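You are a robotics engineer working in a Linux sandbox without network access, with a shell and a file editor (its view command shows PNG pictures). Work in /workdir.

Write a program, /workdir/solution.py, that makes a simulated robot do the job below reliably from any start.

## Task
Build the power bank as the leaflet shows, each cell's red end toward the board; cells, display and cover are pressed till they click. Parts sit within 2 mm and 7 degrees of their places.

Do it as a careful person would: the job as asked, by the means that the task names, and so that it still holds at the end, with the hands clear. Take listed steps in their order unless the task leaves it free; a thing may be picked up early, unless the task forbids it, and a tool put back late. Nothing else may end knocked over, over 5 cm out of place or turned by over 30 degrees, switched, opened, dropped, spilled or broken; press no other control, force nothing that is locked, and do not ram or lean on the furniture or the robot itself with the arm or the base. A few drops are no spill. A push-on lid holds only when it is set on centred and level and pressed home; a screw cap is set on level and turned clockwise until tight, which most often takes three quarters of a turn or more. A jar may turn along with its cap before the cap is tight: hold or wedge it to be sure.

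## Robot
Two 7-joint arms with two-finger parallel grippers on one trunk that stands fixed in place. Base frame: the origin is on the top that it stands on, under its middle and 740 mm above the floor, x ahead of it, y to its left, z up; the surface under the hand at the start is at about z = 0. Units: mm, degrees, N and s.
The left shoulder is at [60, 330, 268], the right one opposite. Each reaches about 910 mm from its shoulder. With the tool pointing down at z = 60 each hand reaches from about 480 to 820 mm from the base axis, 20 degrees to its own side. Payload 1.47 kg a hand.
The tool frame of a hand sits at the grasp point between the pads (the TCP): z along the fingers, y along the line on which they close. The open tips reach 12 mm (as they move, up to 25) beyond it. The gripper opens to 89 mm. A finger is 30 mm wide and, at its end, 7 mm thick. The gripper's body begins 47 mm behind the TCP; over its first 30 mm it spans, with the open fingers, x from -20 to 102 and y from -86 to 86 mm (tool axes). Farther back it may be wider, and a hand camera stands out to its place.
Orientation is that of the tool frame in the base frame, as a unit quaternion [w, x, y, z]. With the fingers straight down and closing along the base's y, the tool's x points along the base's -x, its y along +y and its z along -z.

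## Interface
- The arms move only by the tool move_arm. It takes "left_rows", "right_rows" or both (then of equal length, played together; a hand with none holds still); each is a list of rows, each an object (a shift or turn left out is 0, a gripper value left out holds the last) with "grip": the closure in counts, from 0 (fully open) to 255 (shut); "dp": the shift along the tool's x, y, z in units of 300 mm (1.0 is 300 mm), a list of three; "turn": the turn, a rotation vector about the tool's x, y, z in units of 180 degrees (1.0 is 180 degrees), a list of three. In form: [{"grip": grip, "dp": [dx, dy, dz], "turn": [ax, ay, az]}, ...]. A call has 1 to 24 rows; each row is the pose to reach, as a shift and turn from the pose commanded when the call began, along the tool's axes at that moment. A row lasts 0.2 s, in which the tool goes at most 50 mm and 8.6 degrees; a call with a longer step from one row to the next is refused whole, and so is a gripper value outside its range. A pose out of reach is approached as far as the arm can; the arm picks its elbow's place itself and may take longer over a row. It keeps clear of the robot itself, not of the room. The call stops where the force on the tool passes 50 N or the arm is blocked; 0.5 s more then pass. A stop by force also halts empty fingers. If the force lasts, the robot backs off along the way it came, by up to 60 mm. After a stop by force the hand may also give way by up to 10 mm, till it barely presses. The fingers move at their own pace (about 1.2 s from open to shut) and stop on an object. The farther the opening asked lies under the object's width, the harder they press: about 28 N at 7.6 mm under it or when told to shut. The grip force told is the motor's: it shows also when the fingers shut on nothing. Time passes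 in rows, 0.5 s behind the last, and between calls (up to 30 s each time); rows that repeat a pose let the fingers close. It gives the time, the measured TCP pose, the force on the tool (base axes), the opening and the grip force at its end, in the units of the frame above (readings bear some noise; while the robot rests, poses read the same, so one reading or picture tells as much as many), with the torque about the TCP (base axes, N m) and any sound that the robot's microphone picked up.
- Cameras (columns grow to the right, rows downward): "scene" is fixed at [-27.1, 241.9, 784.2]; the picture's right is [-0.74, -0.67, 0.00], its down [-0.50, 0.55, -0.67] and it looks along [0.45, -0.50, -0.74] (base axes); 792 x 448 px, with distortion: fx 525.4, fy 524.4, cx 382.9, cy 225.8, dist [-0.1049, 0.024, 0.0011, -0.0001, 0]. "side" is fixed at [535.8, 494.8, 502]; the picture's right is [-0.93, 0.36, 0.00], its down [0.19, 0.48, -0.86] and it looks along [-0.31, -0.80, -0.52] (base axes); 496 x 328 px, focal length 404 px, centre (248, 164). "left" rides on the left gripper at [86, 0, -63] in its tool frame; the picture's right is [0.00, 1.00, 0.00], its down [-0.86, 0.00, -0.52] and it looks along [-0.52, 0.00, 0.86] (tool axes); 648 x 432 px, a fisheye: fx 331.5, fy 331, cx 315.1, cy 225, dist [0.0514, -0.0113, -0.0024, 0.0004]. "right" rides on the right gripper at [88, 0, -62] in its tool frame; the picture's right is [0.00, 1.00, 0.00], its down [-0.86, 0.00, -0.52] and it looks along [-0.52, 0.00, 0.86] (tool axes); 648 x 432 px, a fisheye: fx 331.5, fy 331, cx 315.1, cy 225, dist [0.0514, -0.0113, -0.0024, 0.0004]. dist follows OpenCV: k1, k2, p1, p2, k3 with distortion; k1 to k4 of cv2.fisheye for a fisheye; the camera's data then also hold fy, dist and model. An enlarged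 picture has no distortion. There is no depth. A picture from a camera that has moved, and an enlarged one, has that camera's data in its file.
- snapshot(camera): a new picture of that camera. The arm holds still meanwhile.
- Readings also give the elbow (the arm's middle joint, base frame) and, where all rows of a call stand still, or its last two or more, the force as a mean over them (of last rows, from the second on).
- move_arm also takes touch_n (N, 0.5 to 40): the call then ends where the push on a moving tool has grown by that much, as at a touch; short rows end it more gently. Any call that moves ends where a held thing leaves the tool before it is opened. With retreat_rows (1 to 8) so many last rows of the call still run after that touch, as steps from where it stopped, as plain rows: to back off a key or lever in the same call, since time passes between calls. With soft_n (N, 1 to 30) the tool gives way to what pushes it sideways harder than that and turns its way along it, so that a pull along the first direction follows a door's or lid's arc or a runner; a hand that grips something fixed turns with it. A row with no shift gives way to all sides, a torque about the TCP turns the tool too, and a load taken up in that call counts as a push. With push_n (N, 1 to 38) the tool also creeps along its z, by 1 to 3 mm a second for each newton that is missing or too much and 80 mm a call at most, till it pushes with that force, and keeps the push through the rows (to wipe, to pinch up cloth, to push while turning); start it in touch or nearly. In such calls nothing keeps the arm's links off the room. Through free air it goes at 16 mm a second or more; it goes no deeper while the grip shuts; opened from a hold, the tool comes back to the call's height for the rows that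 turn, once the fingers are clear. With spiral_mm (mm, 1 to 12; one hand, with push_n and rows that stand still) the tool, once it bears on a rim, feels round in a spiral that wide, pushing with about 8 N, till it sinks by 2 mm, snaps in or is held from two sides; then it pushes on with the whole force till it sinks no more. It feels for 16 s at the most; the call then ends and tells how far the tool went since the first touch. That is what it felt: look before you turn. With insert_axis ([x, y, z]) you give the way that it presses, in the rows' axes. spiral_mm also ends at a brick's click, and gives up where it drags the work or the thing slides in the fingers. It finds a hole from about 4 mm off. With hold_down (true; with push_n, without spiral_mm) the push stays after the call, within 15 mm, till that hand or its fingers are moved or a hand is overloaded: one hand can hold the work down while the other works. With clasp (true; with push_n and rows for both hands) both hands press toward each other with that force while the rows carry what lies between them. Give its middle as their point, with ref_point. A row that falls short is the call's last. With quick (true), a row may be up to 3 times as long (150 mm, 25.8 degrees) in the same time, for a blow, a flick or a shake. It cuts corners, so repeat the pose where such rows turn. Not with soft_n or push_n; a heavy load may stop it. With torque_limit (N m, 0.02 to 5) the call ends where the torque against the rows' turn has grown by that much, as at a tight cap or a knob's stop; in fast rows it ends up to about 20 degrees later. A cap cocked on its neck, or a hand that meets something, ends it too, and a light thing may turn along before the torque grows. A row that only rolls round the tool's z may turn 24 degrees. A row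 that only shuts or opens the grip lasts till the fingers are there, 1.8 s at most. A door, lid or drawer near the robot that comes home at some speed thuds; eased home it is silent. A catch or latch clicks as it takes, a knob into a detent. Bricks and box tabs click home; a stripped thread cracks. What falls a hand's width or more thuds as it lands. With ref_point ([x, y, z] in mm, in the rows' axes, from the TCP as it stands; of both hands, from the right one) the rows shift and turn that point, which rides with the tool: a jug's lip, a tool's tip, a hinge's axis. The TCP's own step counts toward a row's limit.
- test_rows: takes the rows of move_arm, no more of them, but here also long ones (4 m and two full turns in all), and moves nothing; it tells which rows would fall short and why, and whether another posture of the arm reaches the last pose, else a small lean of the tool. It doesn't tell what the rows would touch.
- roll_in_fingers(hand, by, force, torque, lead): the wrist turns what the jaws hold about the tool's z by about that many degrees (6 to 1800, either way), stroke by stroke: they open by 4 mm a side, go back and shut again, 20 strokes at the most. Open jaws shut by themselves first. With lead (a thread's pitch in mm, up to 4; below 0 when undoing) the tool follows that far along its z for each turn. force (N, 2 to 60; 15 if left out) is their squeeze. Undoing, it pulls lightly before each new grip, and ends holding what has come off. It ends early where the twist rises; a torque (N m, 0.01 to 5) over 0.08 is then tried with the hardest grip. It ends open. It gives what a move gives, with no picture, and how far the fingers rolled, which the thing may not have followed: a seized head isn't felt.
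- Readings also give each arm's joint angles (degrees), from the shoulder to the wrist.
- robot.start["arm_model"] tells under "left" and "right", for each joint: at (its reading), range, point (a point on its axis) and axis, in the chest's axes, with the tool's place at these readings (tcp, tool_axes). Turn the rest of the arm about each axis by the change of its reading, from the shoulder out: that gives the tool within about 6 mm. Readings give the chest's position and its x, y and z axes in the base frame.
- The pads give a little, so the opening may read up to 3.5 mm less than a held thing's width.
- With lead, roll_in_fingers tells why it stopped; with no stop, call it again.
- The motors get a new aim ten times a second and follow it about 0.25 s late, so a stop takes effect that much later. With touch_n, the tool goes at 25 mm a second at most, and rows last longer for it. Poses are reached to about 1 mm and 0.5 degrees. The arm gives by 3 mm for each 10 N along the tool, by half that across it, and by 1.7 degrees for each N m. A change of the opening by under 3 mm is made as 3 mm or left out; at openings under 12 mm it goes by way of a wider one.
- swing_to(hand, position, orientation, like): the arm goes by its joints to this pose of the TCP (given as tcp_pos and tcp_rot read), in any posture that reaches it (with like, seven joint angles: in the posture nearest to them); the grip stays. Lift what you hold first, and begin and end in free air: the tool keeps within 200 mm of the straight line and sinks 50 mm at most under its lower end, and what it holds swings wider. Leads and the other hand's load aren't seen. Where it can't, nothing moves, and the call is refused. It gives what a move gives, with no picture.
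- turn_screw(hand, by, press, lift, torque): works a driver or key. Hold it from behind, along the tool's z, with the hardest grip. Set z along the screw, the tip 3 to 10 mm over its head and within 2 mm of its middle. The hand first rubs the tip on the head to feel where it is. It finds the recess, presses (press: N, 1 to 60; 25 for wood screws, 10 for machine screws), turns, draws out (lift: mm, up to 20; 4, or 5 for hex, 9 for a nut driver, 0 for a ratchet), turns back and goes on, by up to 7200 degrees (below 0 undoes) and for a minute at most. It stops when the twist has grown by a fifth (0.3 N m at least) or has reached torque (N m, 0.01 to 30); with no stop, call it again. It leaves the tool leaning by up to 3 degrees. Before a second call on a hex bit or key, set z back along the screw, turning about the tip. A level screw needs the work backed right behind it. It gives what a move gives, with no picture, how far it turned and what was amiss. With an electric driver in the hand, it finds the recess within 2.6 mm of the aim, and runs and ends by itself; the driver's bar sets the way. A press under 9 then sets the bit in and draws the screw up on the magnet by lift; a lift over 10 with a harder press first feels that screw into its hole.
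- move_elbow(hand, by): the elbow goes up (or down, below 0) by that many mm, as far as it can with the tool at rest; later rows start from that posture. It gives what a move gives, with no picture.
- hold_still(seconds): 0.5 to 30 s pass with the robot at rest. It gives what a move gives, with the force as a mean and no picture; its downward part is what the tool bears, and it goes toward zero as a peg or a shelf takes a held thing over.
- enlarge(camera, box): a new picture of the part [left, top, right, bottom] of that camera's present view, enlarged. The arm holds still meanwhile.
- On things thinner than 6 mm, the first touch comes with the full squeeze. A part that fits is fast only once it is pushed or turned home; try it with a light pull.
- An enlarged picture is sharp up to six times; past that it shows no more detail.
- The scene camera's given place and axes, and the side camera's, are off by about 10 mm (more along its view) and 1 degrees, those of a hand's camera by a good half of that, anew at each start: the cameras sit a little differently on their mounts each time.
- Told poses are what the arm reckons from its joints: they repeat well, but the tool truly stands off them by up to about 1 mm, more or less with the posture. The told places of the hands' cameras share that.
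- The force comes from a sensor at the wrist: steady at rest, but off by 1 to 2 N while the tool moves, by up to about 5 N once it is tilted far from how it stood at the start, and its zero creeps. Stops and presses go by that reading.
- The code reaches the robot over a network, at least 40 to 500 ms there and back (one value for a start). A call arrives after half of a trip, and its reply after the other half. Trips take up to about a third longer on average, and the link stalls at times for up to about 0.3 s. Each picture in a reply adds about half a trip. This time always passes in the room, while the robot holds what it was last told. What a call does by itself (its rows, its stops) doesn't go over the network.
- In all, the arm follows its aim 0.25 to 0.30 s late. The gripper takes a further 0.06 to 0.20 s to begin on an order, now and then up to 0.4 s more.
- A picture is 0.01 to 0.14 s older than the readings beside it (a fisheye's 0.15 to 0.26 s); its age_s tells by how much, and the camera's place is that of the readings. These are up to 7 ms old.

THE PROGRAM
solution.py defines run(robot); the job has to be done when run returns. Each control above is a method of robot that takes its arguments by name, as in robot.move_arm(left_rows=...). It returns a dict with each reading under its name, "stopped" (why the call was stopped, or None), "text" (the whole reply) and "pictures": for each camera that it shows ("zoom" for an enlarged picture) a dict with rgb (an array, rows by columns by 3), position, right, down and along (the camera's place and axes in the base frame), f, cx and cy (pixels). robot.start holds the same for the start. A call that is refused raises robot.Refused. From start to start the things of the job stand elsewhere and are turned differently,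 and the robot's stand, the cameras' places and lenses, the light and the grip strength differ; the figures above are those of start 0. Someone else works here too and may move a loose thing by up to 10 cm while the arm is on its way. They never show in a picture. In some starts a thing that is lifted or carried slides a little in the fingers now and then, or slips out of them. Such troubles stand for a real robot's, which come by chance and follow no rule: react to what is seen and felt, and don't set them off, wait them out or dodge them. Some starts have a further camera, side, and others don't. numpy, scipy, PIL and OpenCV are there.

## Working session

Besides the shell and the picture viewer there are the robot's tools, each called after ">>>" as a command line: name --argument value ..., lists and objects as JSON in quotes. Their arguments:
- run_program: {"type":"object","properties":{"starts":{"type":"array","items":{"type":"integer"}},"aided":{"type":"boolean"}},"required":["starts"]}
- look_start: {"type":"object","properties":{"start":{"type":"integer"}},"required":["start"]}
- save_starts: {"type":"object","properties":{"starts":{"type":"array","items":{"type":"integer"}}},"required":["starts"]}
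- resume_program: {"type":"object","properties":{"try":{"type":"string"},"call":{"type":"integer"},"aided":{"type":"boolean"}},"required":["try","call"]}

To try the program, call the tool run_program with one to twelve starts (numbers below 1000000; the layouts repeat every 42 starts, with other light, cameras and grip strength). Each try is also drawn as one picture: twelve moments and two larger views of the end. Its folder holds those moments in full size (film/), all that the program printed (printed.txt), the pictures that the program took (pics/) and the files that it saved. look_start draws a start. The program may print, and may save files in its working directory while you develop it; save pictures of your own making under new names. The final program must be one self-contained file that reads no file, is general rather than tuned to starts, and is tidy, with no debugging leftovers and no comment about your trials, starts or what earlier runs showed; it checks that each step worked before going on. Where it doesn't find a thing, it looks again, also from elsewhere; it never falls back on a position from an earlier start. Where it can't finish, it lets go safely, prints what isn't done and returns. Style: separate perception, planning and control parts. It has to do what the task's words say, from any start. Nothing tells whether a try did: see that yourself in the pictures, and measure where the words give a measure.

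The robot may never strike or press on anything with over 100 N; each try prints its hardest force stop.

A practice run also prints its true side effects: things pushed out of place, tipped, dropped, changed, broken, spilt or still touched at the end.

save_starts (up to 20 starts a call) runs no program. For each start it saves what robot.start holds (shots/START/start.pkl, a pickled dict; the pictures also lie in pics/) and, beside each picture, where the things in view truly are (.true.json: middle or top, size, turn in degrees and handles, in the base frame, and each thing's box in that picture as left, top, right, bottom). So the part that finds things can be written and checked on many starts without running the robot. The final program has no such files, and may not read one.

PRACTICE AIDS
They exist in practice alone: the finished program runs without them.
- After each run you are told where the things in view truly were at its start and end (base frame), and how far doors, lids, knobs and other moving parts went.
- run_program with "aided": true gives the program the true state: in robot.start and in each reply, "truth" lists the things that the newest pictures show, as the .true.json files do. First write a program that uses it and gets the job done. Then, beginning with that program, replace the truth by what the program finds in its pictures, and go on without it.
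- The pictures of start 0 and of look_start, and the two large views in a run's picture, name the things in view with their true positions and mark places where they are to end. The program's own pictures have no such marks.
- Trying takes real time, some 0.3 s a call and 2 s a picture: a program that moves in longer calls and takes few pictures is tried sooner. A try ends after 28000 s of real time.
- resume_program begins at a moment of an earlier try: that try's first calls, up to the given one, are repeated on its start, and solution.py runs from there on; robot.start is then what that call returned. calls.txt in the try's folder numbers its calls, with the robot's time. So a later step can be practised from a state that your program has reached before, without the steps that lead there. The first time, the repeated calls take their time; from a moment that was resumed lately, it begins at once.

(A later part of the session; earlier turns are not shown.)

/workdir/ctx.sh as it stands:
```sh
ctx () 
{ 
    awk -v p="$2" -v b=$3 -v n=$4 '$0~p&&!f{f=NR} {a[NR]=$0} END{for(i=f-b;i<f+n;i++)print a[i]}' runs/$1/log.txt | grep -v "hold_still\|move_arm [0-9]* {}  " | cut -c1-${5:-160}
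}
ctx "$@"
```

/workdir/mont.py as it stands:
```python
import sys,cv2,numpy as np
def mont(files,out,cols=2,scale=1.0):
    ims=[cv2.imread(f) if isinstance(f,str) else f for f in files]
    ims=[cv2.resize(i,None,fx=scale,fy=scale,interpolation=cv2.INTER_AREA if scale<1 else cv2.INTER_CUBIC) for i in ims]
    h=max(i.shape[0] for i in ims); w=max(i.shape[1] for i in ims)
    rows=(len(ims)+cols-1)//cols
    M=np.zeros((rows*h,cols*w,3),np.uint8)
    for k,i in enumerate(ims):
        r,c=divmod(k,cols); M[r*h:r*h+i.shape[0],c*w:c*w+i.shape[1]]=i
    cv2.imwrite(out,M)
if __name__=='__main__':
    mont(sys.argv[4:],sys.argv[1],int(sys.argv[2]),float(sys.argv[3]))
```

```bash
cd /workdir && grep -n "fetch\|!!\|press_home\|rests_on" runs/039_start49/log.txt | head -20; awk '/> fetch display/{f=1} f{print} /> fetch cell/{if(f) exit}' runs/039_start49/log.txt | cut -c1-170 | head -90
```

```text
88:> fetch board
103:< fetch 0.7s 
122:rests_on board [ 0.2 -0.1 -0.2  0.   0.  -0. ] True
124:rests_on board [ 0.2 -0.1 -0.2  0.   0.  -0. ] True
125:> press_home board(323.8 -77.8 9.1 | -0.1 0.0 -88.8)
126:< press_home 0.0s 
127:> fetch display
146:< fetch 1.0s 
188:rests_on display [ 0.6 -0.1  1.3  0.   0.  -1.6] True
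190:rests_on display [ 0.6 -0.1  1.3  0.   0.  -1.6] True
191:> press_home display(324.1 -83.2 15.1 | -0.2 -0.0 -90.4)
201:!! display: the display did not click
217:rests_on display [ 0.   0.4  0.2 -0.  -0.  -0.8] True
218:> press_home display(325.3 -82.4 14.1 | -0.2 -0.0 -89.8)
219:< press_home 0.0s 
220:> fetch cell
234:< fetch 0.6s 
272:rests_on cell [-0.3  0.1  7.1  0.   0.  -0.1] True
274:rests_on cell [-0.3  0.1  7.1  0.   0.  -0.1] True
275:> press_home cell(315.0 -128.4 20.5 | -0.2 -0.0 -89.1)
> fetch display
> plan display(316.7 39.8 8.7 | 0.7 -0.4 64.3)
< plan 0.4s cost 0 open 35.0 swing False (316.9 39.5 36.5 | -179.3 -0.4 64.3)
  #83 move_arm 1 {} grip 155 [323.3 -73.5  81.4] w 35.3 F [-0.1 -0.1  0.2]    
  #84 move_arm 10 {}  [ 404.9 -346.3   91. ] w 35.3 F [ 0.  -0.1  0.6]   [ -33  -11   31  153    9   37 -101] 
  #85 move_arm 10 {}  [ 393.3 -289.    91.4] w 35.3 F [ 0.  -0.3  0.3]   [-30 -15  39 154  14  38 -68] 
  #86 move_arm 10 {}  [331.7 -16.7  93.4] w 35.3 F [-0.3  0.2  0.2]   [-20   6  69 139  -7  38 -10] 
  #87 move_arm 2 {}  [317.4  39.   90.9] w 35.3 F [0.  0.2 0.5]    
  #88 hold_still 0 {}  [317.  39.  91.] w 35.3 F [-0.1 -0.1  0.1]    
  fit p32 refit display span 3 q 0.69 n 212 (314.7 41.6 9.2 | 0.7 -0.4 63.9) d [ 0.7  2.6  0.5 -0.   0.  -0.5]
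  fit p32 refit display span 3 q 0.69 n 212 (314.7 41.4 9.1 | 0.1 0.3 64.2) d [ 0.6  2.5  0.4 -0.6  0.8 -0.1]
  fit p32 refit display span 12 q 0.75 n 212 (315.6 41.1 9.2 | 0.7 -0.4 63.9) d [ 0.7  1.5  0.5 -0.   0.  -0.5]
  fit p32 refit display span 12 q 0.75 n 212 (315.6 41.0 9.2 | 0.3 0.4 64.1) d [ 0.6  1.5  0.5 -0.4  0.8 -0.2]
> plan display(315.6 41.1 9.2 | 0.7 -0.4 63.9)
< plan 0.1s cost 0 open 35.0 swing False (315.8 40.8 37.1 | -179.3 -0.4 63.9)
  #90 move_arm 4 {}  [315.7  40.9  59.3] w 35.3 F [-0.1  0.2  0.6]    
  #91 move_arm 9 {'touch_n': 4.0}  [316.2  40.8  36.6] w 35.3 F [-0.1 -0.2  0.4]   [  3  26  51 131 -33  36  15] 
  #92 move_arm 1 {} grip 212 [316.3  40.8  36.8] w 23.9 F [-0.1 -0.1  0.7]    
  #93 move_arm 3 {}  [316.2  40.6  58.7] w 23.9 F [ 0.  -0.2  0.2]    
< fetch 1.0s 
> place display
  #94 move_arm 10 {}  [319.6  -9.6  62.1] w 23.9 F [ 0.   0.3 -0.1]   [  2   9  48 141 -12  33  58] 
  #95 move_arm 10 {}  [323.  -66.5  63.7] w 23.9 F [-0.2  0.6  0.5]   [  3   0  42 149   1  32 112] 
  #96 move_arm 3 {}  [323.8 -82.5  64.9] w 23.9 F [0.2 0.  0.3]    
  #97 hold_still 0 {}  [323.8 -82.3  64.8] w 23.9 F [0.2 0.  0.4]    
  fit p33 refit_held display span 0 q 0.63 n 212 (323.4 -82.3 36.9 | -2.3 0.2 -85.9) d [ 0.3 -0.2 -0.5 -2.1 -0.1  2.6]
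  fit p33 refit_held display span 2 q 0.66 n 212 (323.6 -82.3 36.9 | -1.3 0.2 -87.0) d [ 0.3 -0.  -0.6 -1.1 -0.1  1.5]
  fit p33 refit_held display span 2 q 0.65 n 212 (323.5 -82.4 36.9 | -1.8 0.2 -86.5) d [ 0.3 -0.1 -0.5 -1.6 -0.1  2.1]
  fit p33 refit_held display span 5 q 0.66 n 212 (323.6 -82.3 36.8 | -1.6 0.2 -86.7) d [ 0.3 -0.1 -0.6 -1.4 -0.1  1.9]
  fit p33 refit_held display span 5 q 0.67 n 212 (323.7 -82.2 36.8 | -1.2 0.2 -87.1) d [  1.2  -0.   -0.5  -1.1 -12.    1.3]
  fit p33 refit_held display span 5 q 0.66 n 212 (323.6 -82.3 36.9 | -1.4 0.2 -87.0) d [-0.6 -0.1 -0.5 -1.  11.9  1.7]
  fit p33 refit_held display span 5 q 0.64 n 212 (323.5 -82.3 36.8 | -2.0 0.3 -86.2) d [  2.2  -0.2  -0.1  -2.3 -25.    1.9]
  fit p33 refit_held display span 5 q 0.42 n 212 (323.5 -78.1 34.2 | 1.3 -19.5 -90.7) d [-6.6 -0.1 -0.9  0.8  5.2 -2.1]
  fit p33 refit_held display span 10 q 0.66 n 212 (323.6 -82.3 36.9 | -1.6 0.2 -86.7) d [ 0.3 -0.1 -0.6 -1.4 -0.1  1.9]
  fit p34 refit case span 3 q 0.96 n 516 (325.1 -149.3 1.9 | -0.1 -0.1 -89.1) d [ 0.2 -0.2 -0.4 -0.  -0.1 -0.3]
  #100 move_arm 2 {}  [323.1 -83.   50.9] w 23.9 F [-0.1 -0.3  0.2]    
  #101 hold_still 0 {}  [323.3 -82.9  51.2] w 23.9 F [ 0.  -0.4  0.3]    
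  fit p35 refit_held display span 0 q 0.61 n 212 (323.9 -83.3 23.3 | -1.7 -0.4 -87.7) d [ 0.1 -0.1  0.  -1.7 -0.1  1.9]
  fit p35 refit_held display span 2 q 0.61 n 212 (323.9 -83.3 23.3 | -1.7 -0.4 -87.7) d [ 0.1 -0.1  0.  -1.7 -0.1  1.9]
  fit p35 refit_held display span 2 q 0.66 n 212 (324.5 -83.2 23.2 | 0.7 -0.4 -90.5) d [ 0.   0.5 -0.1  0.7 -0.  -0.9]
  fit p35 refit_held display span 5 q 0.62 n 212 (324.0 -83.3 23.3 | -1.7 -0.4 -87.8) d [ 0.1 -0.1 -0.  -1.6 -0.1  1.9]
  fit p35 refit_held display span 5 q 0.61 n 212 (324.0 -83.3 23.3 | -1.6 -0.4 -87.8) d [  0.9  -0.1   0.1  -1.8 -12.1   1.6]
  fit p35 refit_held display span 5 q 0.62 n 212 (324.0 -83.3 23.3 | -1.7 -0.4 -87.8) d [-0.7 -0.1  0.1 -1.4 11.9  2. ]
  fit p35 refit_held display span 5 q 0.62 n 212 (324.0 -83.1 23.2 | -1.7 -0.3 -87.8) d [  1.7  -0.1   0.2  -2.  -25.    1.5]
  fit p35 refit_held display span 5 q 0.43 n 212 (324.6 -78.8 20.4 | 2.8 -19.8 -93.7) d [-6.8  0.6 -0.4  1.3  5.5 -3.9]
  fit p35 refit_held display span 10 q 0.62 n 212 (324.0 -83.3 23.3 | -1.7 -0.4 -87.8) d [ 0.1 -0.1 -0.  -1.6 -0.1  1.9]
  fit p36 refit case span 3 q 0.96 n 492 (325.7 -149.0 1.9 | -0.1 -0.1 -88.8) d [-0.3  0.5 -0.  -0.   0.   0.3]
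  #104 move_arm 2 {}  [323.5 -82.6  46.8] w 23.9 F [0.  0.3 0.5]    
  #105 move_arm 3 {'touch_n': 4.0}  [323.3 -82.2  42.6] w 23.9 F [-0.1  0.   0.8]    
  #106 move_arm 1 {} grip 173 [323.2 -82.4  42.6] w 29.3 F [ 0.1 -0.2  0.4]    
  #107 move_arm 6 {}  [321.9 -81.5  87. ] w 29.3 F [-0.1  0.1  0.3]    
  #108 hold_still 0 {}  [322.  -81.6  86.8] w 29.3 F [-0.2  0.   0.2]    
  fit p37 refit case span 3 q 0.97 n 575 (325.7 -149.2 1.9 | -0.2 -0.0 -88.8) d [ 0.2  0.  -0.  -0.   0.   0. ]
  fit p38 refit display span 3 q 0.72 n 212 (324.1 -83.2 15.1 | -0.2 -0.0 -90.4) d [ 0.6 -0.1  0.1  0.   0.  -1.6]
  fit p38 refit display span 3 q 0.68 n 183 (324.1 -83.2 15.1 | -0.2 0.5 -90.5) d [ 0.5 -0.1  0.2  0.   0.6 -1.7]
  fit p38 refit display span 12 q 0.60 n 212 (329.3 -83.5 15.4 | -0.2 -0.0 -90.4) d [ 0.9  5.   0.5 -0.   0.  -1.6]
  fit p38 refit display span 12 q 0.58 n 212 (328.3 -87.8 20.7 | -0.2 -3.0 -90.3) d [ 5.3  4.   5.8 -0.1 -2.9 -1.5]
  fit p38 fit_lying display span 4 q 0.00 n 23 (328.2 -75.5 6.0 | 11.7 -8.6 -116.9) d [ -1.1   2.5  -0.5  -8.  -14.9 -23.5]
  fit p38 fit_lying display span 4 q 0.00 n 0 (324.4 -74.1 3.9 | -0.2 18.0 -90.5) d [0. 0. 0. 0. 0. 0.]
  fit p38 fit_lying display span 4 q 0.47 n 212 (324.4 -89.1 21.2 | -1.3 -8.0 -89.6) d [12.4 -3.4 15.1 16.9 -8.  -0.5]
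  fit p38 fit_lying display span 4 q 0.00 n 0 (324.4 -76.8 3.9 | -0.2 -18.0 -90.4) d [0. 0. 0. 0. 0. 0.]
rests_on display [ 0.6 -0.1  1.3  0.   0.  -1.6] True
< place 2.2s 
rests_on display [ 0.6 -0.1  1.3  0.   0.  -1.6] True
> press_home display(324.1 -83.2 15.1 | -0.2 -0.0 -90.4)
  #111 move_arm 1 {} grip 255 [322.1 -81.4  87.8] w 0.0 F [0.  0.  0.1]    
  #112 move_arm 1 {}  [324.6 -83.3  58.7] w 0.0 F [-0.1  0.2  0.4]    
  #113 move_arm 2 {}  [324.5 -83.1  50.3] w 0.0 F [-0.1  0.3  0.4]    
  #114 move_arm 9 {'touch_n': 14}  [325.1 -83.3  46.7] w 0.0 F [0.  0.1 0.4]  stopped in row 7 (right hand): the force on the tool changed [ -2   2  45 151  -2  28 133] 
  #115 move_arm 1 {}  [323.9 -83.1  49.6] w 0.0 F [-0.2  0.1  0.4]    
  #116 move_arm 10 {'touch_n': 22}  [324.4 -82.5  46.6] w 0.0 F [0.3 0.2 2. ]  stopped in row 9 (right hand): the force on the tool changed [ -2   2  45 151  -2  28 133] 
  #117 move_arm 1 {}  [324.5 -84.5  49.3] w 0.0 F [0.  0.3 0.5]    
  #118 move_arm 12 {'touch_n': 30}  [324.8 -83.7  46.8] w 0.0 F [-0.5  0.   2.6]  stopped in row 9 (right hand): the force on the tool changed [ -2   1  45 151  -1  28 13
  #119 move_arm 2 {}  [323.7 -82.6  57.9] w 0.0 F [-0.3  0.   0.1]    
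!! display: the display did not click
  #120 move_arm 5 {}  [324.5 -83.5  93.2] w 0.0 F [-0.2 -0.4  0.1]    
> review
  #121 move_arm 1 {} grip 0 [324.6 -83.5  93. ] w 88.9 F [-0.3 -0.3  0.3]    
  #122 move_arm 2 {}  [321.9 -96.  110. ] w 88.9 F [0.  0.2 0.2]    
  #123 hold_still 0 {}  [321.9 -95.7 110. ] w 88.9 F [0.1 0.3 0.2]    
  fit p39 refit case span 3 q 0.97 n 618 (326.2 -149.0 2.1 | -0.1 -0.0 -89.0) d [-0.2  0.5  0.2  0.   0.  -0.2]
  fit p40 refit display span 3 q 0.63 n 169 (325.3 -82.4 14.1 | -0.2 -0.0 -89.8) d [-0.8  1.2 -1.  -0.   0.   0.6]
  fit p40 refit display span 3 q 0.63 n 169 (325.3 -82.3 13.9 | -0.2 0.4 -89.7) d [-1.   1.2 -1.1 -0.1  0.5  0.7]
  fit p40 refit display span 12 q 0.63 n 169 (325.3 -82.4 14.1 | -0.2 -0.0 -89.8) d [-0.8  1.2 -1.  -0.   0.   0.6]
  fit p40 refit display span 12 q 0.63 n 169 (325.3 -82.3 13.9 | -0.2 0.4 -89.7) d [-1.   1.2 -1.1 -0.1  0.5  0.7]
  fit p40 fit_lying display span 4 q 0.35 n 192 (326.6 -83.0 14.5 | 7.9 -0.9 -100.5) d [  6.3   2.    8.7 -10.1  -3.3 -10.2]
  fit p40 fit_lying display span 4 q 0.00 n 0 (326.2 -74.1 3.9 | -0.2 18.0 -89.9) d [0. 0. 0. 0. 0. 0.]
  fit p40 fit_lying display span 4 q 0.56 n 212 (325.1 -86.9 19.7 | -1.3 -3.2 -89.7) d [10.2 -4.1 13.3 16.8 -3.2 -0.5]
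  fit p40 fit_lying display span 4 q 0.00 n 0 (326.2 -76.8 3.9 | -0.2 -18.0 -89.8) d [0. 0. 0. 0. 0. 0.]
< review 0.9s 
```

```bash
cd /workdir && sed -n 60,90p runs/039_start49/log.txt | cut -c1-170; cat tmp/fits.py; cat tmp/prop_d.py
```

```text
  fit p19 examine display span 12 q 0.36 n 90 (258.7 -413.4 3.2 | 0.0 0.0 3.7) d [-10.   -7.9  -3.8   0.    0.  -17.3]
  fit p19 examine display span 12 q 0.31 n 126 (259.0 -412.1 4.3 | 0.7 -0.1 3.0) d [ -9.3  -6.8  -2.7   0.7  -0.2 -17.9]
  fit p19 fit_lying display span 4 q 0.29 n 212 (262.3 -397.9 18.3 | 8.6 5.6 0.9) d [ 3.8 14.8  8.5 -9.2  4.8 -4. ]
  fit p19 fit_lying display span 4 q 0.52 n 75 (257.3 -415.0 3.1 | 6.5 8.0 3.9) d [ -0.2  -2.   -0.8   6.4 -10.    0.8]
  fit p19 fit_lying display span 4 q 0.27 n 171 (259.3 -414.6 5.4 | -19.8 2.8 7.6) d [-0.3 -2.3 -1.1 -1.9  1.4  4.6]
  fit p19 fit_lying display span 4 q 0.33 n 39 (258.5 -417.3 0.0 | 1.9 -12.1 -3.2) d [-2.9 -4.3 -3.1  0.2  5.7 -6.7]
  fit p20 examine display span 8 q 0.15 n 212 (421.8 -234.0 15.8 | 0.0 -0.0 90.7) d [  2.7  -8.5   8.8   0.   -0.  -17.6]
  fit p20 examine display span 8 q 0.19 n 155 (422.7 -239.1 7.7 | 1.5 -0.8 90.1) d [ -2.5  -7.8   0.7   1.3  -1.  -18.2]
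  fit p20 examine display span 12 q 0.15 n 212 (421.8 -234.0 15.8 | 0.0 -0.0 90.7) d [  2.7  -8.5   8.8   0.   -0.  -17.6]
  fit p20 examine display span 12 q 0.19 n 155 (422.7 -239.1 7.7 | 1.5 -0.8 90.1) d [ -2.5  -7.8   0.7   1.3  -1.  -18.2]
  fit p21 examine display span 8 q 0.16 n 212 (266.9 -398.4 14.6 | 0.0 0.0 82.1) d [ 1.1 -1.9  7.6  0.   0.  -0.1]
  fit p21 examine display span 8 q 0.16 n 212 (266.1 -400.8 12.3 | 1.2 2.0 83.0) d [-1.4 -1.4  5.3  1.2  2.   0.9]
  fit p21 examine display span 12 q 0.15 n 212 (266.6 -399.4 13.6 | 0.0 0.0 81.7) d [ 0.  -1.7  6.6  0.   0.  -0.4]
  fit p21 examine display span 12 q 0.17 n 212 (265.9 -402.8 10.5 | -2.3 0.1 78.9) d [-3.4 -1.4  3.5 -2.3  0.2 -3.3]
  fit p23 examine display span 8 q 0.33 n 212 (332.6 32.2 7.6 | 0.0 -0.0 64.2) d [ 1.7 -0.3  0.6  0.  -0.   8.3]
  fit p23 examine display span 8 q 0.33 n 212 (332.6 32.2 7.6 | 0.3 -0.1 64.3) d [ 1.7 -0.3  0.6  0.3 -0.1  8.3]
  fit p23 examine display span 12 q 0.53 n 212 (320.1 38.2 7.8 | -0.0 -0.0 64.2) d [-0.4 13.4  0.8 -0.  -0.   8.3]
  fit p23 examine display span 12 q 0.53 n 212 (320.5 38.0 8.6 | -1.8 -0.4 64.1) d [-0.3 13.   1.6 -1.8 -0.5  8.1]
  fit p23 fit_lying display span 4 q 0.75 n 212 (316.7 39.8 8.7 | 0.7 -0.4 64.3) d [ -0.3   2.9   2.2 -17.3  -0.4   0.2]
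  fit p23 fit_lying display span 4 q 0.68 n 212 (317.3 36.5 21.4 | 1.6 8.5 64.8) d [-7.3  1.  16.1  1.5 -9.5  0.7]
  fit p23 fit_lying display span 4 q 0.69 n 212 (318.4 38.8 10.5 | -8.5 -0.7 63.5) d [-0.5  1.   5.4  9.4 -0.5 -0.8]
  fit p23 fit_lying display span 4 q 0.61 n 212 (317.2 41.1 8.4 | 0.7 -10.1 64.0) d [ 1.1  3.1  4.4  0.6  7.9 -0.3]
< sweep 5.2s leaflet 0.00 None
  #56 move_arm 8 {}  [ 368.6 -185.8  320.3] w 88.9 F [-0.3  0.5 -0.1]    
> sweep
  #57 hold_still 0 {}  [ 368.5 -185.7  320.2] w 88.9 F [-0.1  0.3 -0.1]    
  snapshot p24 (368.5 -185.7 320.2 | -180.0 -45.2 24.9)
< sweep 1.1s leaflet 0.78 (575.1 -108.5 0.0 | 0.0 0.0 -90.5)
> fetch board
> plan board(250.1 71.6 9.2 | 0.5 -2.5 -115.8)
< plan 0.3s cost 0 open 47.0 swing False (252.1 76.4 35.8 | 179.5 2.5 64.2)
import sys; sys.path.insert(0,'.'); sys.path.insert(0,'tmp')
from full import *
import pickle,glob,os
from mont import mont
np.set_printoptions(precision=2,suppress=True,linewidth=200)
SHP={s.name:s for s in (CASE,BOARD,DISPLAY,CELL,COVER)}
def rundir(r): return glob.glob('runs/%s*'%r)[0] if not os.path.isdir(r) else r
def pics(r): return [f for f in sorted(glob.glob(rundir(r)+'/pics/*.png'),key=lambda f:int(os.path.basename(f).split('_')[0])) if not os.path.basename(f).startswith('000')]
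def load(r):
    F=pickle.load(open(rundir(r)+'/fits.pkl','rb')); P=pics(r)
    for f in F: f['file']=P[f['call']] if f['call']<len(P) else None; f['run']=r
    return F
def shape_of(f): return (*Board.fallen,*Display.fallen)[f['variant']] if f.get('variant',4)<4 else Case([(SHP[n],p) for n,p in f.get('content',())]) if f['shape']=='case' else SHP[f['shape']]
def view(f):
    cam=Camera(); cam.error=f['error']; v=View(dict(f['meta'],rgb=cv2.imread(f['file'])[...,::-1]),cam); v.blockers=list(f['blockers']); return v
def draw(v,sh,pl,size=480,gamma=0.7,crop=1.2):
    im=(255*(v.rgb[...,::-1]/255.)**gamma).astype(np.uint8).copy()
    u=np.clip(v.project(apply(pl,sh.outline())),0,v.size); c=(u.min(0)+u.max(0))/2; h=max((u.max(0)-u.min(0)).max()/2*crop,20)
    if not crop: c=v.size/2; h=v.size.max()/2
    k=size/(2*h); M=np.array([[k,0,size/2-k*c[0]],[0,k,size/2-k*c[1]]]); im=cv2.warpAffine(im,M,(size,size),flags=cv2.INTER_CUBIC)
    e,px,n=visible_edges(v,sh,pl); m=match_edges(v,sh,pl,1.6*sh.tolerance); tol=sh.tolerance*max(3.6,v.pixels_per_mm(pl[:3,3])); ok={tuple(p) for p in m.points[np.abs(m.gaps(pl))<tol]} if len(m.points) else set()
    for p,q in zip(px,e.points): cv2.circle(im,tuple(np.round((p*k+M[:,2])*16).astype(int).tolist()),14,(0,255,0) if tuple(q) in ok else (0,255,255),-1,cv2.LINE_AA,4)
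    return im
def label(im,t): cv2.putText(im,t,(4,16),0,0.5,(255,255,255),3); cv2.putText(im,t,(4,16),0,0.5,(0,0,0),1); return im
if __name__=='__main__':
    ims=[]; crop=1.2
    for a in sys.argv[1:]:
        if a=='full': crop=0; continue
        if '_' in a: F=load(a); continue
        fs=[f for f in F if f['call']==int(a)]
        if not fs: ims.append(label(cv2.resize(cv2.imread(pics(F[0]['run'])[int(a)]),(480,320)),'p'+a)); continue
        f=max(fs,key=lambda f:f['q']); ims.append(label(draw(view(f),shape_of(f),f['pose'],crop=crop),'%s p%s %s q%.2f n%d'%(f['run'],a,f['shape'],f['q'],f['n'])))
    mont(ims,'tmp/a.png',3,1)
import sys; sys.path.insert(0,'.'); sys.path.insert(0,'tmp')
from fits import *
import re, json
OLD=Display.patches
def P(*a): return patch(*a)
NEW=(*OLD[:4], P('!vivid',(-9,9),(-12,2),6,(2,4)))
NEW2=(*OLD[:4],)
def parse(s): v=list(map(float,re.findall(r'-?\d+\.?\d*',s))); return pose(v[:3],Rotation.from_euler('xyz',v[3:6],degrees=True).as_matrix())
for r in sys.argv[1:]:
    F=load(r); L=open(rundir(r)+'/log.txt').read().split('\n'); Pn=pics(r)
    i0=[i for i,l in enumerate(L) if l.startswith('calibrated')][-1]
    i1=[i for i,l in enumerate(L) if l.startswith('> fetch')][0]
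    snaps=[int(re.search(r'p(\d+)',l).group(1)) for l in L[i0:i1] if 'snapshot p' in l]
    lastp=max(int(m.group(1)) for l in L[i0:i1] for m in [re.search(r'fit p(\d+)',l)] if m)
    err=F[-1]['error']; things=[]
    for f in F:
        if snaps[0]-2<=f['call']<=lastp and f['q']>0.75 and f['n']>40 and f.get('variant',4)==4 and not any(distance(t.pose,f['pose'])<15 for t in things): things.append(Thing(SHP[f['shape']],f['pose']))
    d=[t for t in things if t.shape is DISPLAY]
    if not d: print(r,'no display'); continue
    d=d[0]; others=[t for t in things if t is not d]
    for s in snaps[:2]:
        cam=Camera(); cam.error=err
        v=View(dict(json.load(open(Pn[s][:-4]+'.json')),rgb=cv2.imread(Pn[s])[...,::-1]),cam)
        if not v.inside(v.project(d.middle),5): continue
        tm=TintMap(v,bench_colour(v)); out=[]
        def allowed(points):
            gaps=[t.gap(np.c_[points[:,:2],np.full(len(points),t.middle[2])]) for t in others]
            return np.min([10-box_distance(points,np.eye(4),(*BENCH[0],-99),(*BENCH[1],99)),*gaps],axis=0)>2
        for pt in (OLD,NEW,NEW2):
            DISPLAY.patches=pt; c=tm.propose(DISPLAY,allowed,8)
            k=[i for i,(p,sc) in enumerate(c) if np.linalg.norm(p[:2,3]-d.pose[:2,3])<9 and abs(wrap(yaw_of(p)-yaw_of(d.pose)))<25]
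            out.append('%s/%d %.2f'%(k[0] if k else '-',len(c),c[k[0]][1] if k else 0))
        print(r,s,*out,sep='   ')
```

```bash
cd /workdir && sed -n 36,60p runs/039_start49/log.txt | cut -c1-150; python3 tmp/fits.py 039_start49 23 32 38 && cp tmp/a.png tmp/b.png && python3 tmp/fits.py full 039_start49 22 23 12 && python3 -c "
import cv2,numpy as np
a,b=cv2.imread('tmp/a.png'),cv2.imread('tmp/b.png'); cv2.imwrite('tmp/a.png',np.vstack([b,a[:,:b.shape[1]]]))"
```

```text
  #35 move_arm 8 {}  [ 284.7 -150.5  112.8] w 88.9 F [0.1 0.3 0. ]    
  #36 hold_still 0 {}  [ 284.8 -150.3  112.8] w 88.9 F [ 0.1  0.5 -0.1]    
  fit p10 calibrate case span 20 q 0.96 n 543 (327.2 -147.5 11.3 | 0.8 -0.0 -88.0) d [-0.7 -6.1  4.2  0.6 -0.5  0.4]
  #38 move_arm 5 {}  [ 322.6 -120.   114.7] w 88.9 F [0.1 0.5 0.2]    
  #39 hold_still 0 {}  [ 322.4 -119.9  114.6] w 88.9 F [0.1 0.4 0.3]    
  fit p11 calibrate case span 20 q 0.97 n 584 (329.8 -145.0 8.7 | 0.1 0.4 -88.0) d [-2.4  2.6 -2.7 -0.7  0.4  0. ]
calibrated 8 [-0.71, -5.8, 5.59, 0.42, -0.62, 0.44] (325.6 -150.1 2.0 | -0.1 -0.1 -88.8) residual 0.80
  #41 move_arm 10 {}  [ 310.9 -103.6  212.1] w 88.9 F [ 0.   0.3 -0.2]   [ 13 -20  29 136   5  70 -68] 
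  #42 move_arm 9 {}  [300.1 -89.5 300.3] w 88.9 F [0.2 0.4 0.1]   [  4 -33  32 130  17  80 -17] 
> sweep
  #43 hold_still 0 {}  [300.2 -89.6 299.9] w 88.9 F [0.1 0.5 0.1]    
  snapshot p12 (300.2 -89.6 299.9 | -180.0 0.1 45.1)
  fit p13 examine cover span 8 q 1.00 n 358 (417.5 -148.2 2.4 | 0.0 -0.0 -88.8) d [ 1.1  3.5  0.9  0.  -0.   3. ]
  fit p14 examine cell span 8 q 0.87 n 199 (430.0 -270.2 11.3 | 0.0 0.0 -49.8) d [ 0.9 -1.5  0.8 -0.   0.   7.1]
  fit p14 examine cell span 8 q 0.87 n 199 (430.0 -270.1 11.4 | -0.0 0.0 -49.8) d [ 0.8 -1.4  0.9 -0.   0.   7.1]
  fit p15 examine cell span 8 q 1.00 n 207 (109.4 -224.6 8.1 | -0.0 -0.0 32.3) d [-0.1 -1.  -2.4  0.  -0.   0.3]
  fit p16 examine cell span 8 q 0.89 n 171 (197.1 -89.8 7.5 | -0.0 0.0 156.1) d [-0.2  2.9 -3.  -0.   0.   4.5]
  fit p16 examine cell span 8 q 0.96 n 171 (197.6 -89.7 8.5 | -0.0 0.4 156.3) d [-0.6  2.5 -2.  -0.   0.4  4.6]
  fit p17 examine cell span 8 q 0.75 n 171 (232.9 -421.3 8.0 | -0.0 0.0 -167.7) d [ 0.   5.  -2.5  0.   0.  -1.4]
  fit p17 examine cell span 8 q 0.79 n 171 (233.5 -419.8 9.3 | 0.0 0.4 -167.3) d [-0.8  3.8 -1.2  0.   0.4 -1. ]
  fit p18 examine board span 8 q 0.84 n 203 (250.9 71.1 11.1 | 0.0 -0.0 -115.7) d [ 1.5  2.5  4.1  0.  -0.  -0.2]
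  fit p18 examine board span 8 q 0.94 n 203 (250.1 71.6 9.2 | 0.5 -2.5 -115.8) d [ 1.4  1.6  2.2  0.5 -2.5 -0.3]
  fit p19 examine display span 8 q 0.36 n 90 (258.7 -413.4 3.2 | 0.0 0.0 3.7) d [-10.   -7.9  -3.8   0.    0.  -17.3]
  fit p19 examine display span 8 q 0.31 n 126 (259.0 -412.1 4.3 | 0.7 -0.1 3.0) d [ -9.3  -6.8  -2.7   0.7  -0.2 -17.9]
  fit p19 examine display span 12 q 0.36 n 90 (258.7 -413.4 3.2 | 0.0 0.0 3.7) d [-10.   -7.9  -3.8   0.    0.  -17.3]
```

View /workdir/tmp/a.png

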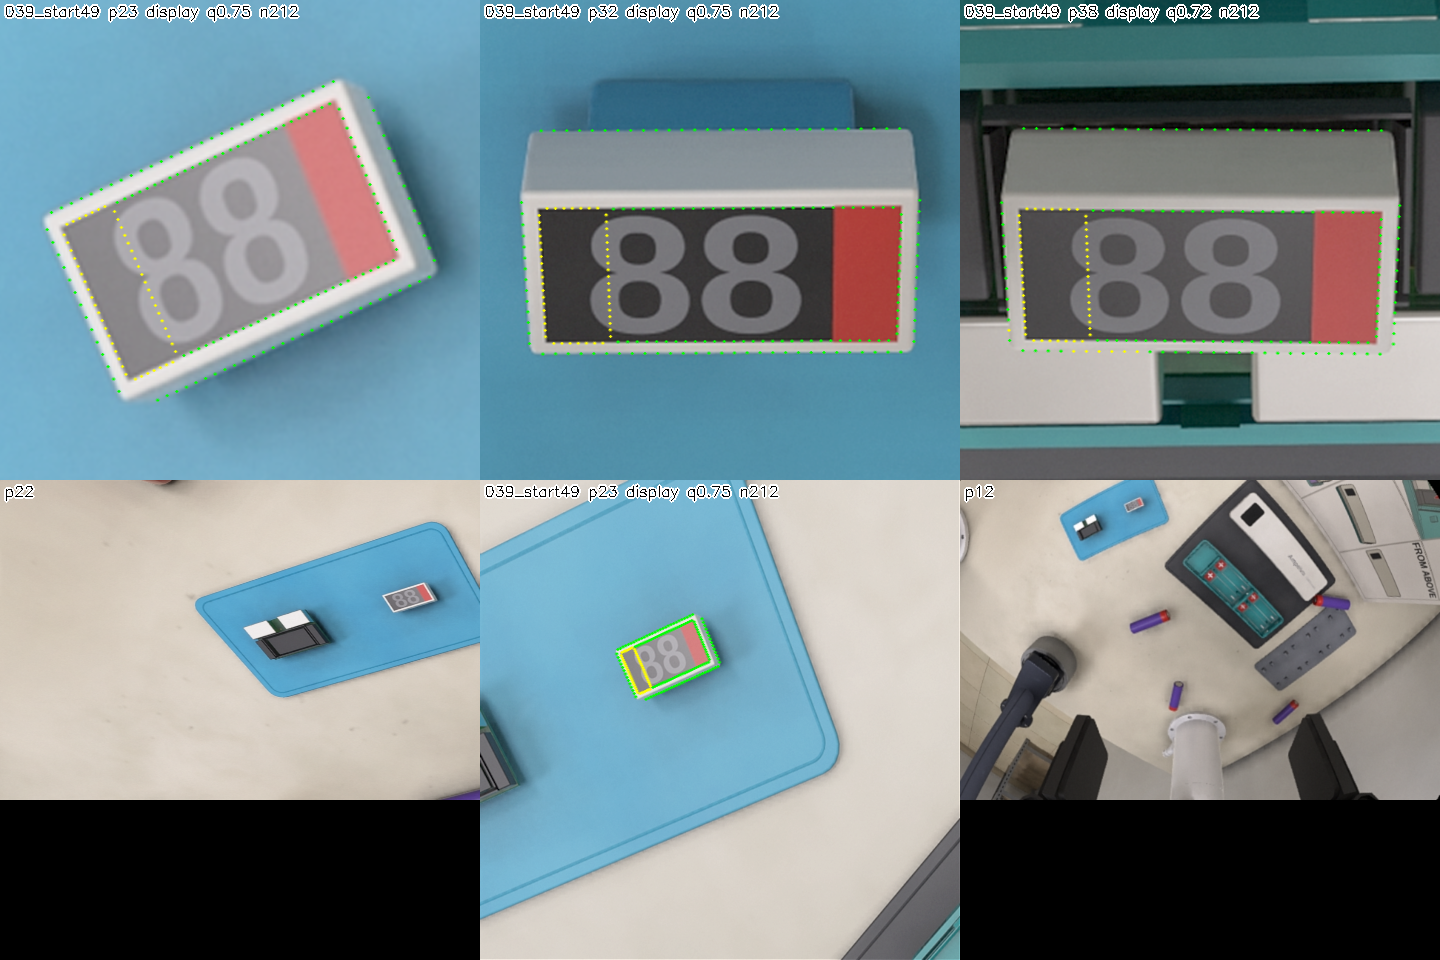

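```bash
cd /workdir && awk '/> fetch display/{f=1} f{print} /> fetch cell/{if(f) exit}' runs/039_start45/log.txt | grep -v "examine\|fit_lying\|hold_still" | cut -c1-150 | head -60; echo; bash ctx.sh 039_start45 "shut at 38" 16 14 | cut -c1-150
```

```text
> fetch display
> plan display(319.1 -423.3 6.8 | -1.0 -0.3 -91.7)
< plan 0.0s None
> shift display(319.1 -423.3 6.8 | -1.0 -0.3 -91.7)
> plan display(319.1 -423.3 6.8 | -1.0 -0.3 -91.7)
< plan 0.0s None
< shift 0.0s 
> plan display(319.1 -423.3 6.8 | -1.0 -0.3 -91.7)
< plan 0.0s None
!! display: there is no way to take the display
> review
  #90 move_arm 1 {} grip 0 [362.  -61.   82.7] w 88.8 F [ 0.2  0.5 -0.3]    
  #91 move_arm 10 {}  [ 325.7 -352.3  105.4] w 88.8 F [ 0.   0.6 -0.2]   [ -19  -31   16  166   12   44 -100] 
  #92 move_arm 2 {}  [ 321.  -410.4  109.6] w 88.8 F [-0.2  0.4 -0.1]    
  fit p30 refit cell span 3 q 0.80 n 171 (297.9 -420.2 10.7 | -0.0 -0.0 179.1) d [ 0.4 -0.8  1.4  0.   0.   0.5]
  fit p30 refit cell span 3 q 0.89 n 152 (298.1 -419.8 11.3 | 0.0 1.1 179.7) d [ 0.2 -1.2  2.   0.   1.1  1.2]
  fit p31 refit display span 3 q 0.76 n 63 (318.7 -427.3 0.0 | -1.0 -0.3 -91.6) d [ 4.  -0.1 -6.8  0.  -0.   0.2]
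  fit p31 refit display span 3 q 0.83 n 48 (317.4 -425.7 2.2 | -8.1 1.1 -97.0) d [ 2.4 -1.6 -4.7 -7.1  1.9 -5.1]
< review 0.7s 
> fetch display
> plan display(317.4 -425.7 2.2 | -8.1 1.1 -97.0)
< plan 0.0s None
> shift display(317.4 -425.7 2.2 | -8.1 1.1 -97.0)
> plan display(317.4 -425.7 2.2 | -8.1 1.1 -97.0)
< plan 0.0s None
< shift 0.0s 
> plan display(317.4 -425.7 2.2 | -8.1 1.1 -97.0)
< plan 0.0s None
!! display: there is no way to take the display
> review
  #96 move_arm 5 {}  [ 311.5 -414.2  109.4] w 88.8 F [ 0.4  0.5 -0.2]    
  fit p32 refit cell span 3 q 0.96 n 171 (297.7 -420.1 10.6 | 0.0 1.1 179.6) d [ 0.4  0.3 -0.7 -0.  -0.  -0.1]
  fit p33 refit display span 3 q 0.89 n 36 (320.7 -425.2 2.2 | -0.0 0.0 -91.1) d [-0.9  3.2  0.  -0.   0.   5.9]
  fit p33 refit display span 3 q 0.88 n 40 (320.6 -425.3 1.8 | -8.3 1.4 -96.1) d [-0.8  3.2  0.1 -0.2  0.2  1. ]
  fit p33 refit display span 12 q 0.89 n 36 (320.7 -425.2 2.3 | -0.0 0.0 -91.1) d [-0.9  3.2  0.1 -0.   0.   5.9]
  fit p33 refit display span 12 q 0.74 n 53 (322.5 -427.4 -1.5 | -9.0 0.3 -96.2) d [ 1.1  5.8 -2.9 -0.9 -1.   0.6]
> sweep
  snapshot p34 (311.6 -414.2 109.5 | -179.8 0.4 119.3)
< sweep 2.9s leaflet 0.81 (613.1 -124.5 0.0 | 0.0 0.0 -90.5)
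< review 3.6s 
  #110 move_arm 10 {}  [ 302.9 -164.5  257.2] w 88.8 F [ 0.   0.2 -0.2]   [-16 -48  38 142  28  81 -56] 
  #111 move_arm 3 {}  [299.6 -90.1 299.6] w 88.8 F [ 0.   0.5 -0.5]    
> sweep
  snapshot p44 (299.5 -90.1 299.4 | -179.9 -0.0 45.2)
< sweep 1.1s leaflet 0.81 (613.1 -124.5 0.0 | 0.0 0.0 -90.5)
  #117 move_arm 8 {}  [ 367.7 -186.   320.6] w 88.8 F [-0.6  0.2 -0.6]    
> sweep
  snapshot p48 (367.6 -185.7 320.8 | 179.6 -45.0 25.2)
< sweep 0.5s leaflet 0.81 (613.1 -124.5 0.0 | 0.0 0.0 -90.5)
> review
  #121 move_arm 10 {}  [417.4  31.7 128.6] w 88.8 F [ 0.1  0.1 -0.1]   [-64 -46  98 117  53  62  -3] 
  #122 move_arm 1 {}  [421.9  53.4 110.2] w 88.8 F [0.  0.5 0. ]    
  fit p50 refit display span 3 q 1.00 n 212 (409.1 51.6 9.2 | -0.0 -0.0 -120.3) d [-1.  -0.1 -0.7 -0.  -0.  -0.2]
< review 0.5s 
> fetch display
> plan display(409.1 51.6 9.2 | -0.0 -0.0 -120.3)
< plan 0.3s cost 0 open 35.0 swing False (409.1 51.6 37.1 | -180.0 0.0 59.7)
  #125 move_arm 1 {} grip 155 [421.4  53.5 110.1] w 34.3 F [-0.2  0.2 -0.1]    
  #126 move_arm 7 {}  [409.4  51.9  92.4] w 34.3 F [ 0.2  0.8 -0.1]    
  fit p51 refit display span 3 q 1.00 n 212 (409.4 51.5 9.7 | -0.0 -0.0 -120.2) d [-0.1  0.3  0.5 -0.  -0.   0.1]

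> fetch cover
> plan cover(209.2 -215.6 0.6 | 0.0 -0.0 33.3)
< plan 0.3s cost 6 open 58.0 swing False (209.6 -215.4 29.3 | -180.0 10.0 33.3)
  #280 move_arm 1 {} grip 89 [ 367.4 -149.8  109.5] w 58.1 F [-0.1  0.6 -0.3]    
  fit p87 refit cover span 3 q 0.79 n 358 (207.0 -216.1 -0.0 | 0.0 -0.0 33.3) d [-2.1  0.8 -0.6  0.  -0.   0. ]
  fit p87 refit cover span 3 q 0.87 n 358 (207.2 -216.0 0.1 | 0.4 -0.6 33.2) d [-1.9  0.8 -0.5  0.4 -0.6 -0. ]
> plan cover(208.0 -215.5 1.2 | 0.4 -0.6 33.2)
< plan 0.2s cost 12 open 58.0 swing False (220.7 -207.3 30.1 | -179.6 9.4 33.3)
  #287 move_arm 10 {'touch_n': 4.0}  [ 221.3 -207.1   29.9] w 58.1 F [ 0.   0.8 -0.2]   [ 21 -20  19 174  14  36  -6] 
  #288 move_arm 1 {} grip 146 [ 221.3 -207.    29.9] w 38.0 F [ 0.1  0.6 -0.1]    
  #289 move_arm 1 {} grip 89 [ 221.3 -207.    29.9] w 58.1 F [0.  0.6 0. ]    
!! cover: the fingers shut at 38 mm, not on the cover
> review
  #291 move_arm 1 {} grip 0 [ 225.6 -204.1   64.7] w 88.8 F [ 0.2  0.7 -0.3]    
  fit p88 refit cover span 3 q 0.06 n 358 (206.1 -213.7 2.6 | 0.4 -0.6 33.7) d [-0.6  2.5  1.4  0.   0.   0.4]
  fit p88 refit cover span 3 q 0.06 n 358 (206.1 -213.6 2.4 | 0.4 -0.5 33.7) d [-0.5  2.6  1.3  0.   0.1  0.4]
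  fit p88 refit cover span 12 q 0.11 n 358 (205.2 -212.3 5.2 | 0.4 -0.6 32.8) d [-0.5  4.1  4.  -0.   0.  -0.4]
  fit p88 refit cover span 12 q 0.10 n 358 (205.0 -212.1 4.6 | 0.2 0.0 33.1) d [-0.6  4.5  3.4 -0.2  0.7 -0.1]
> sweep
  snapshot p89 (232.8 -240.3 103.8 | -160.2 -5.2 37.9)
  fit p90 examine cover span 8 q 0.12 n 358 (35.0 -240.6 1.9 | -0.0 0.0 -155.1) d [ 2.1 -2.3  0.4 -0.   0.  -1.5]
```

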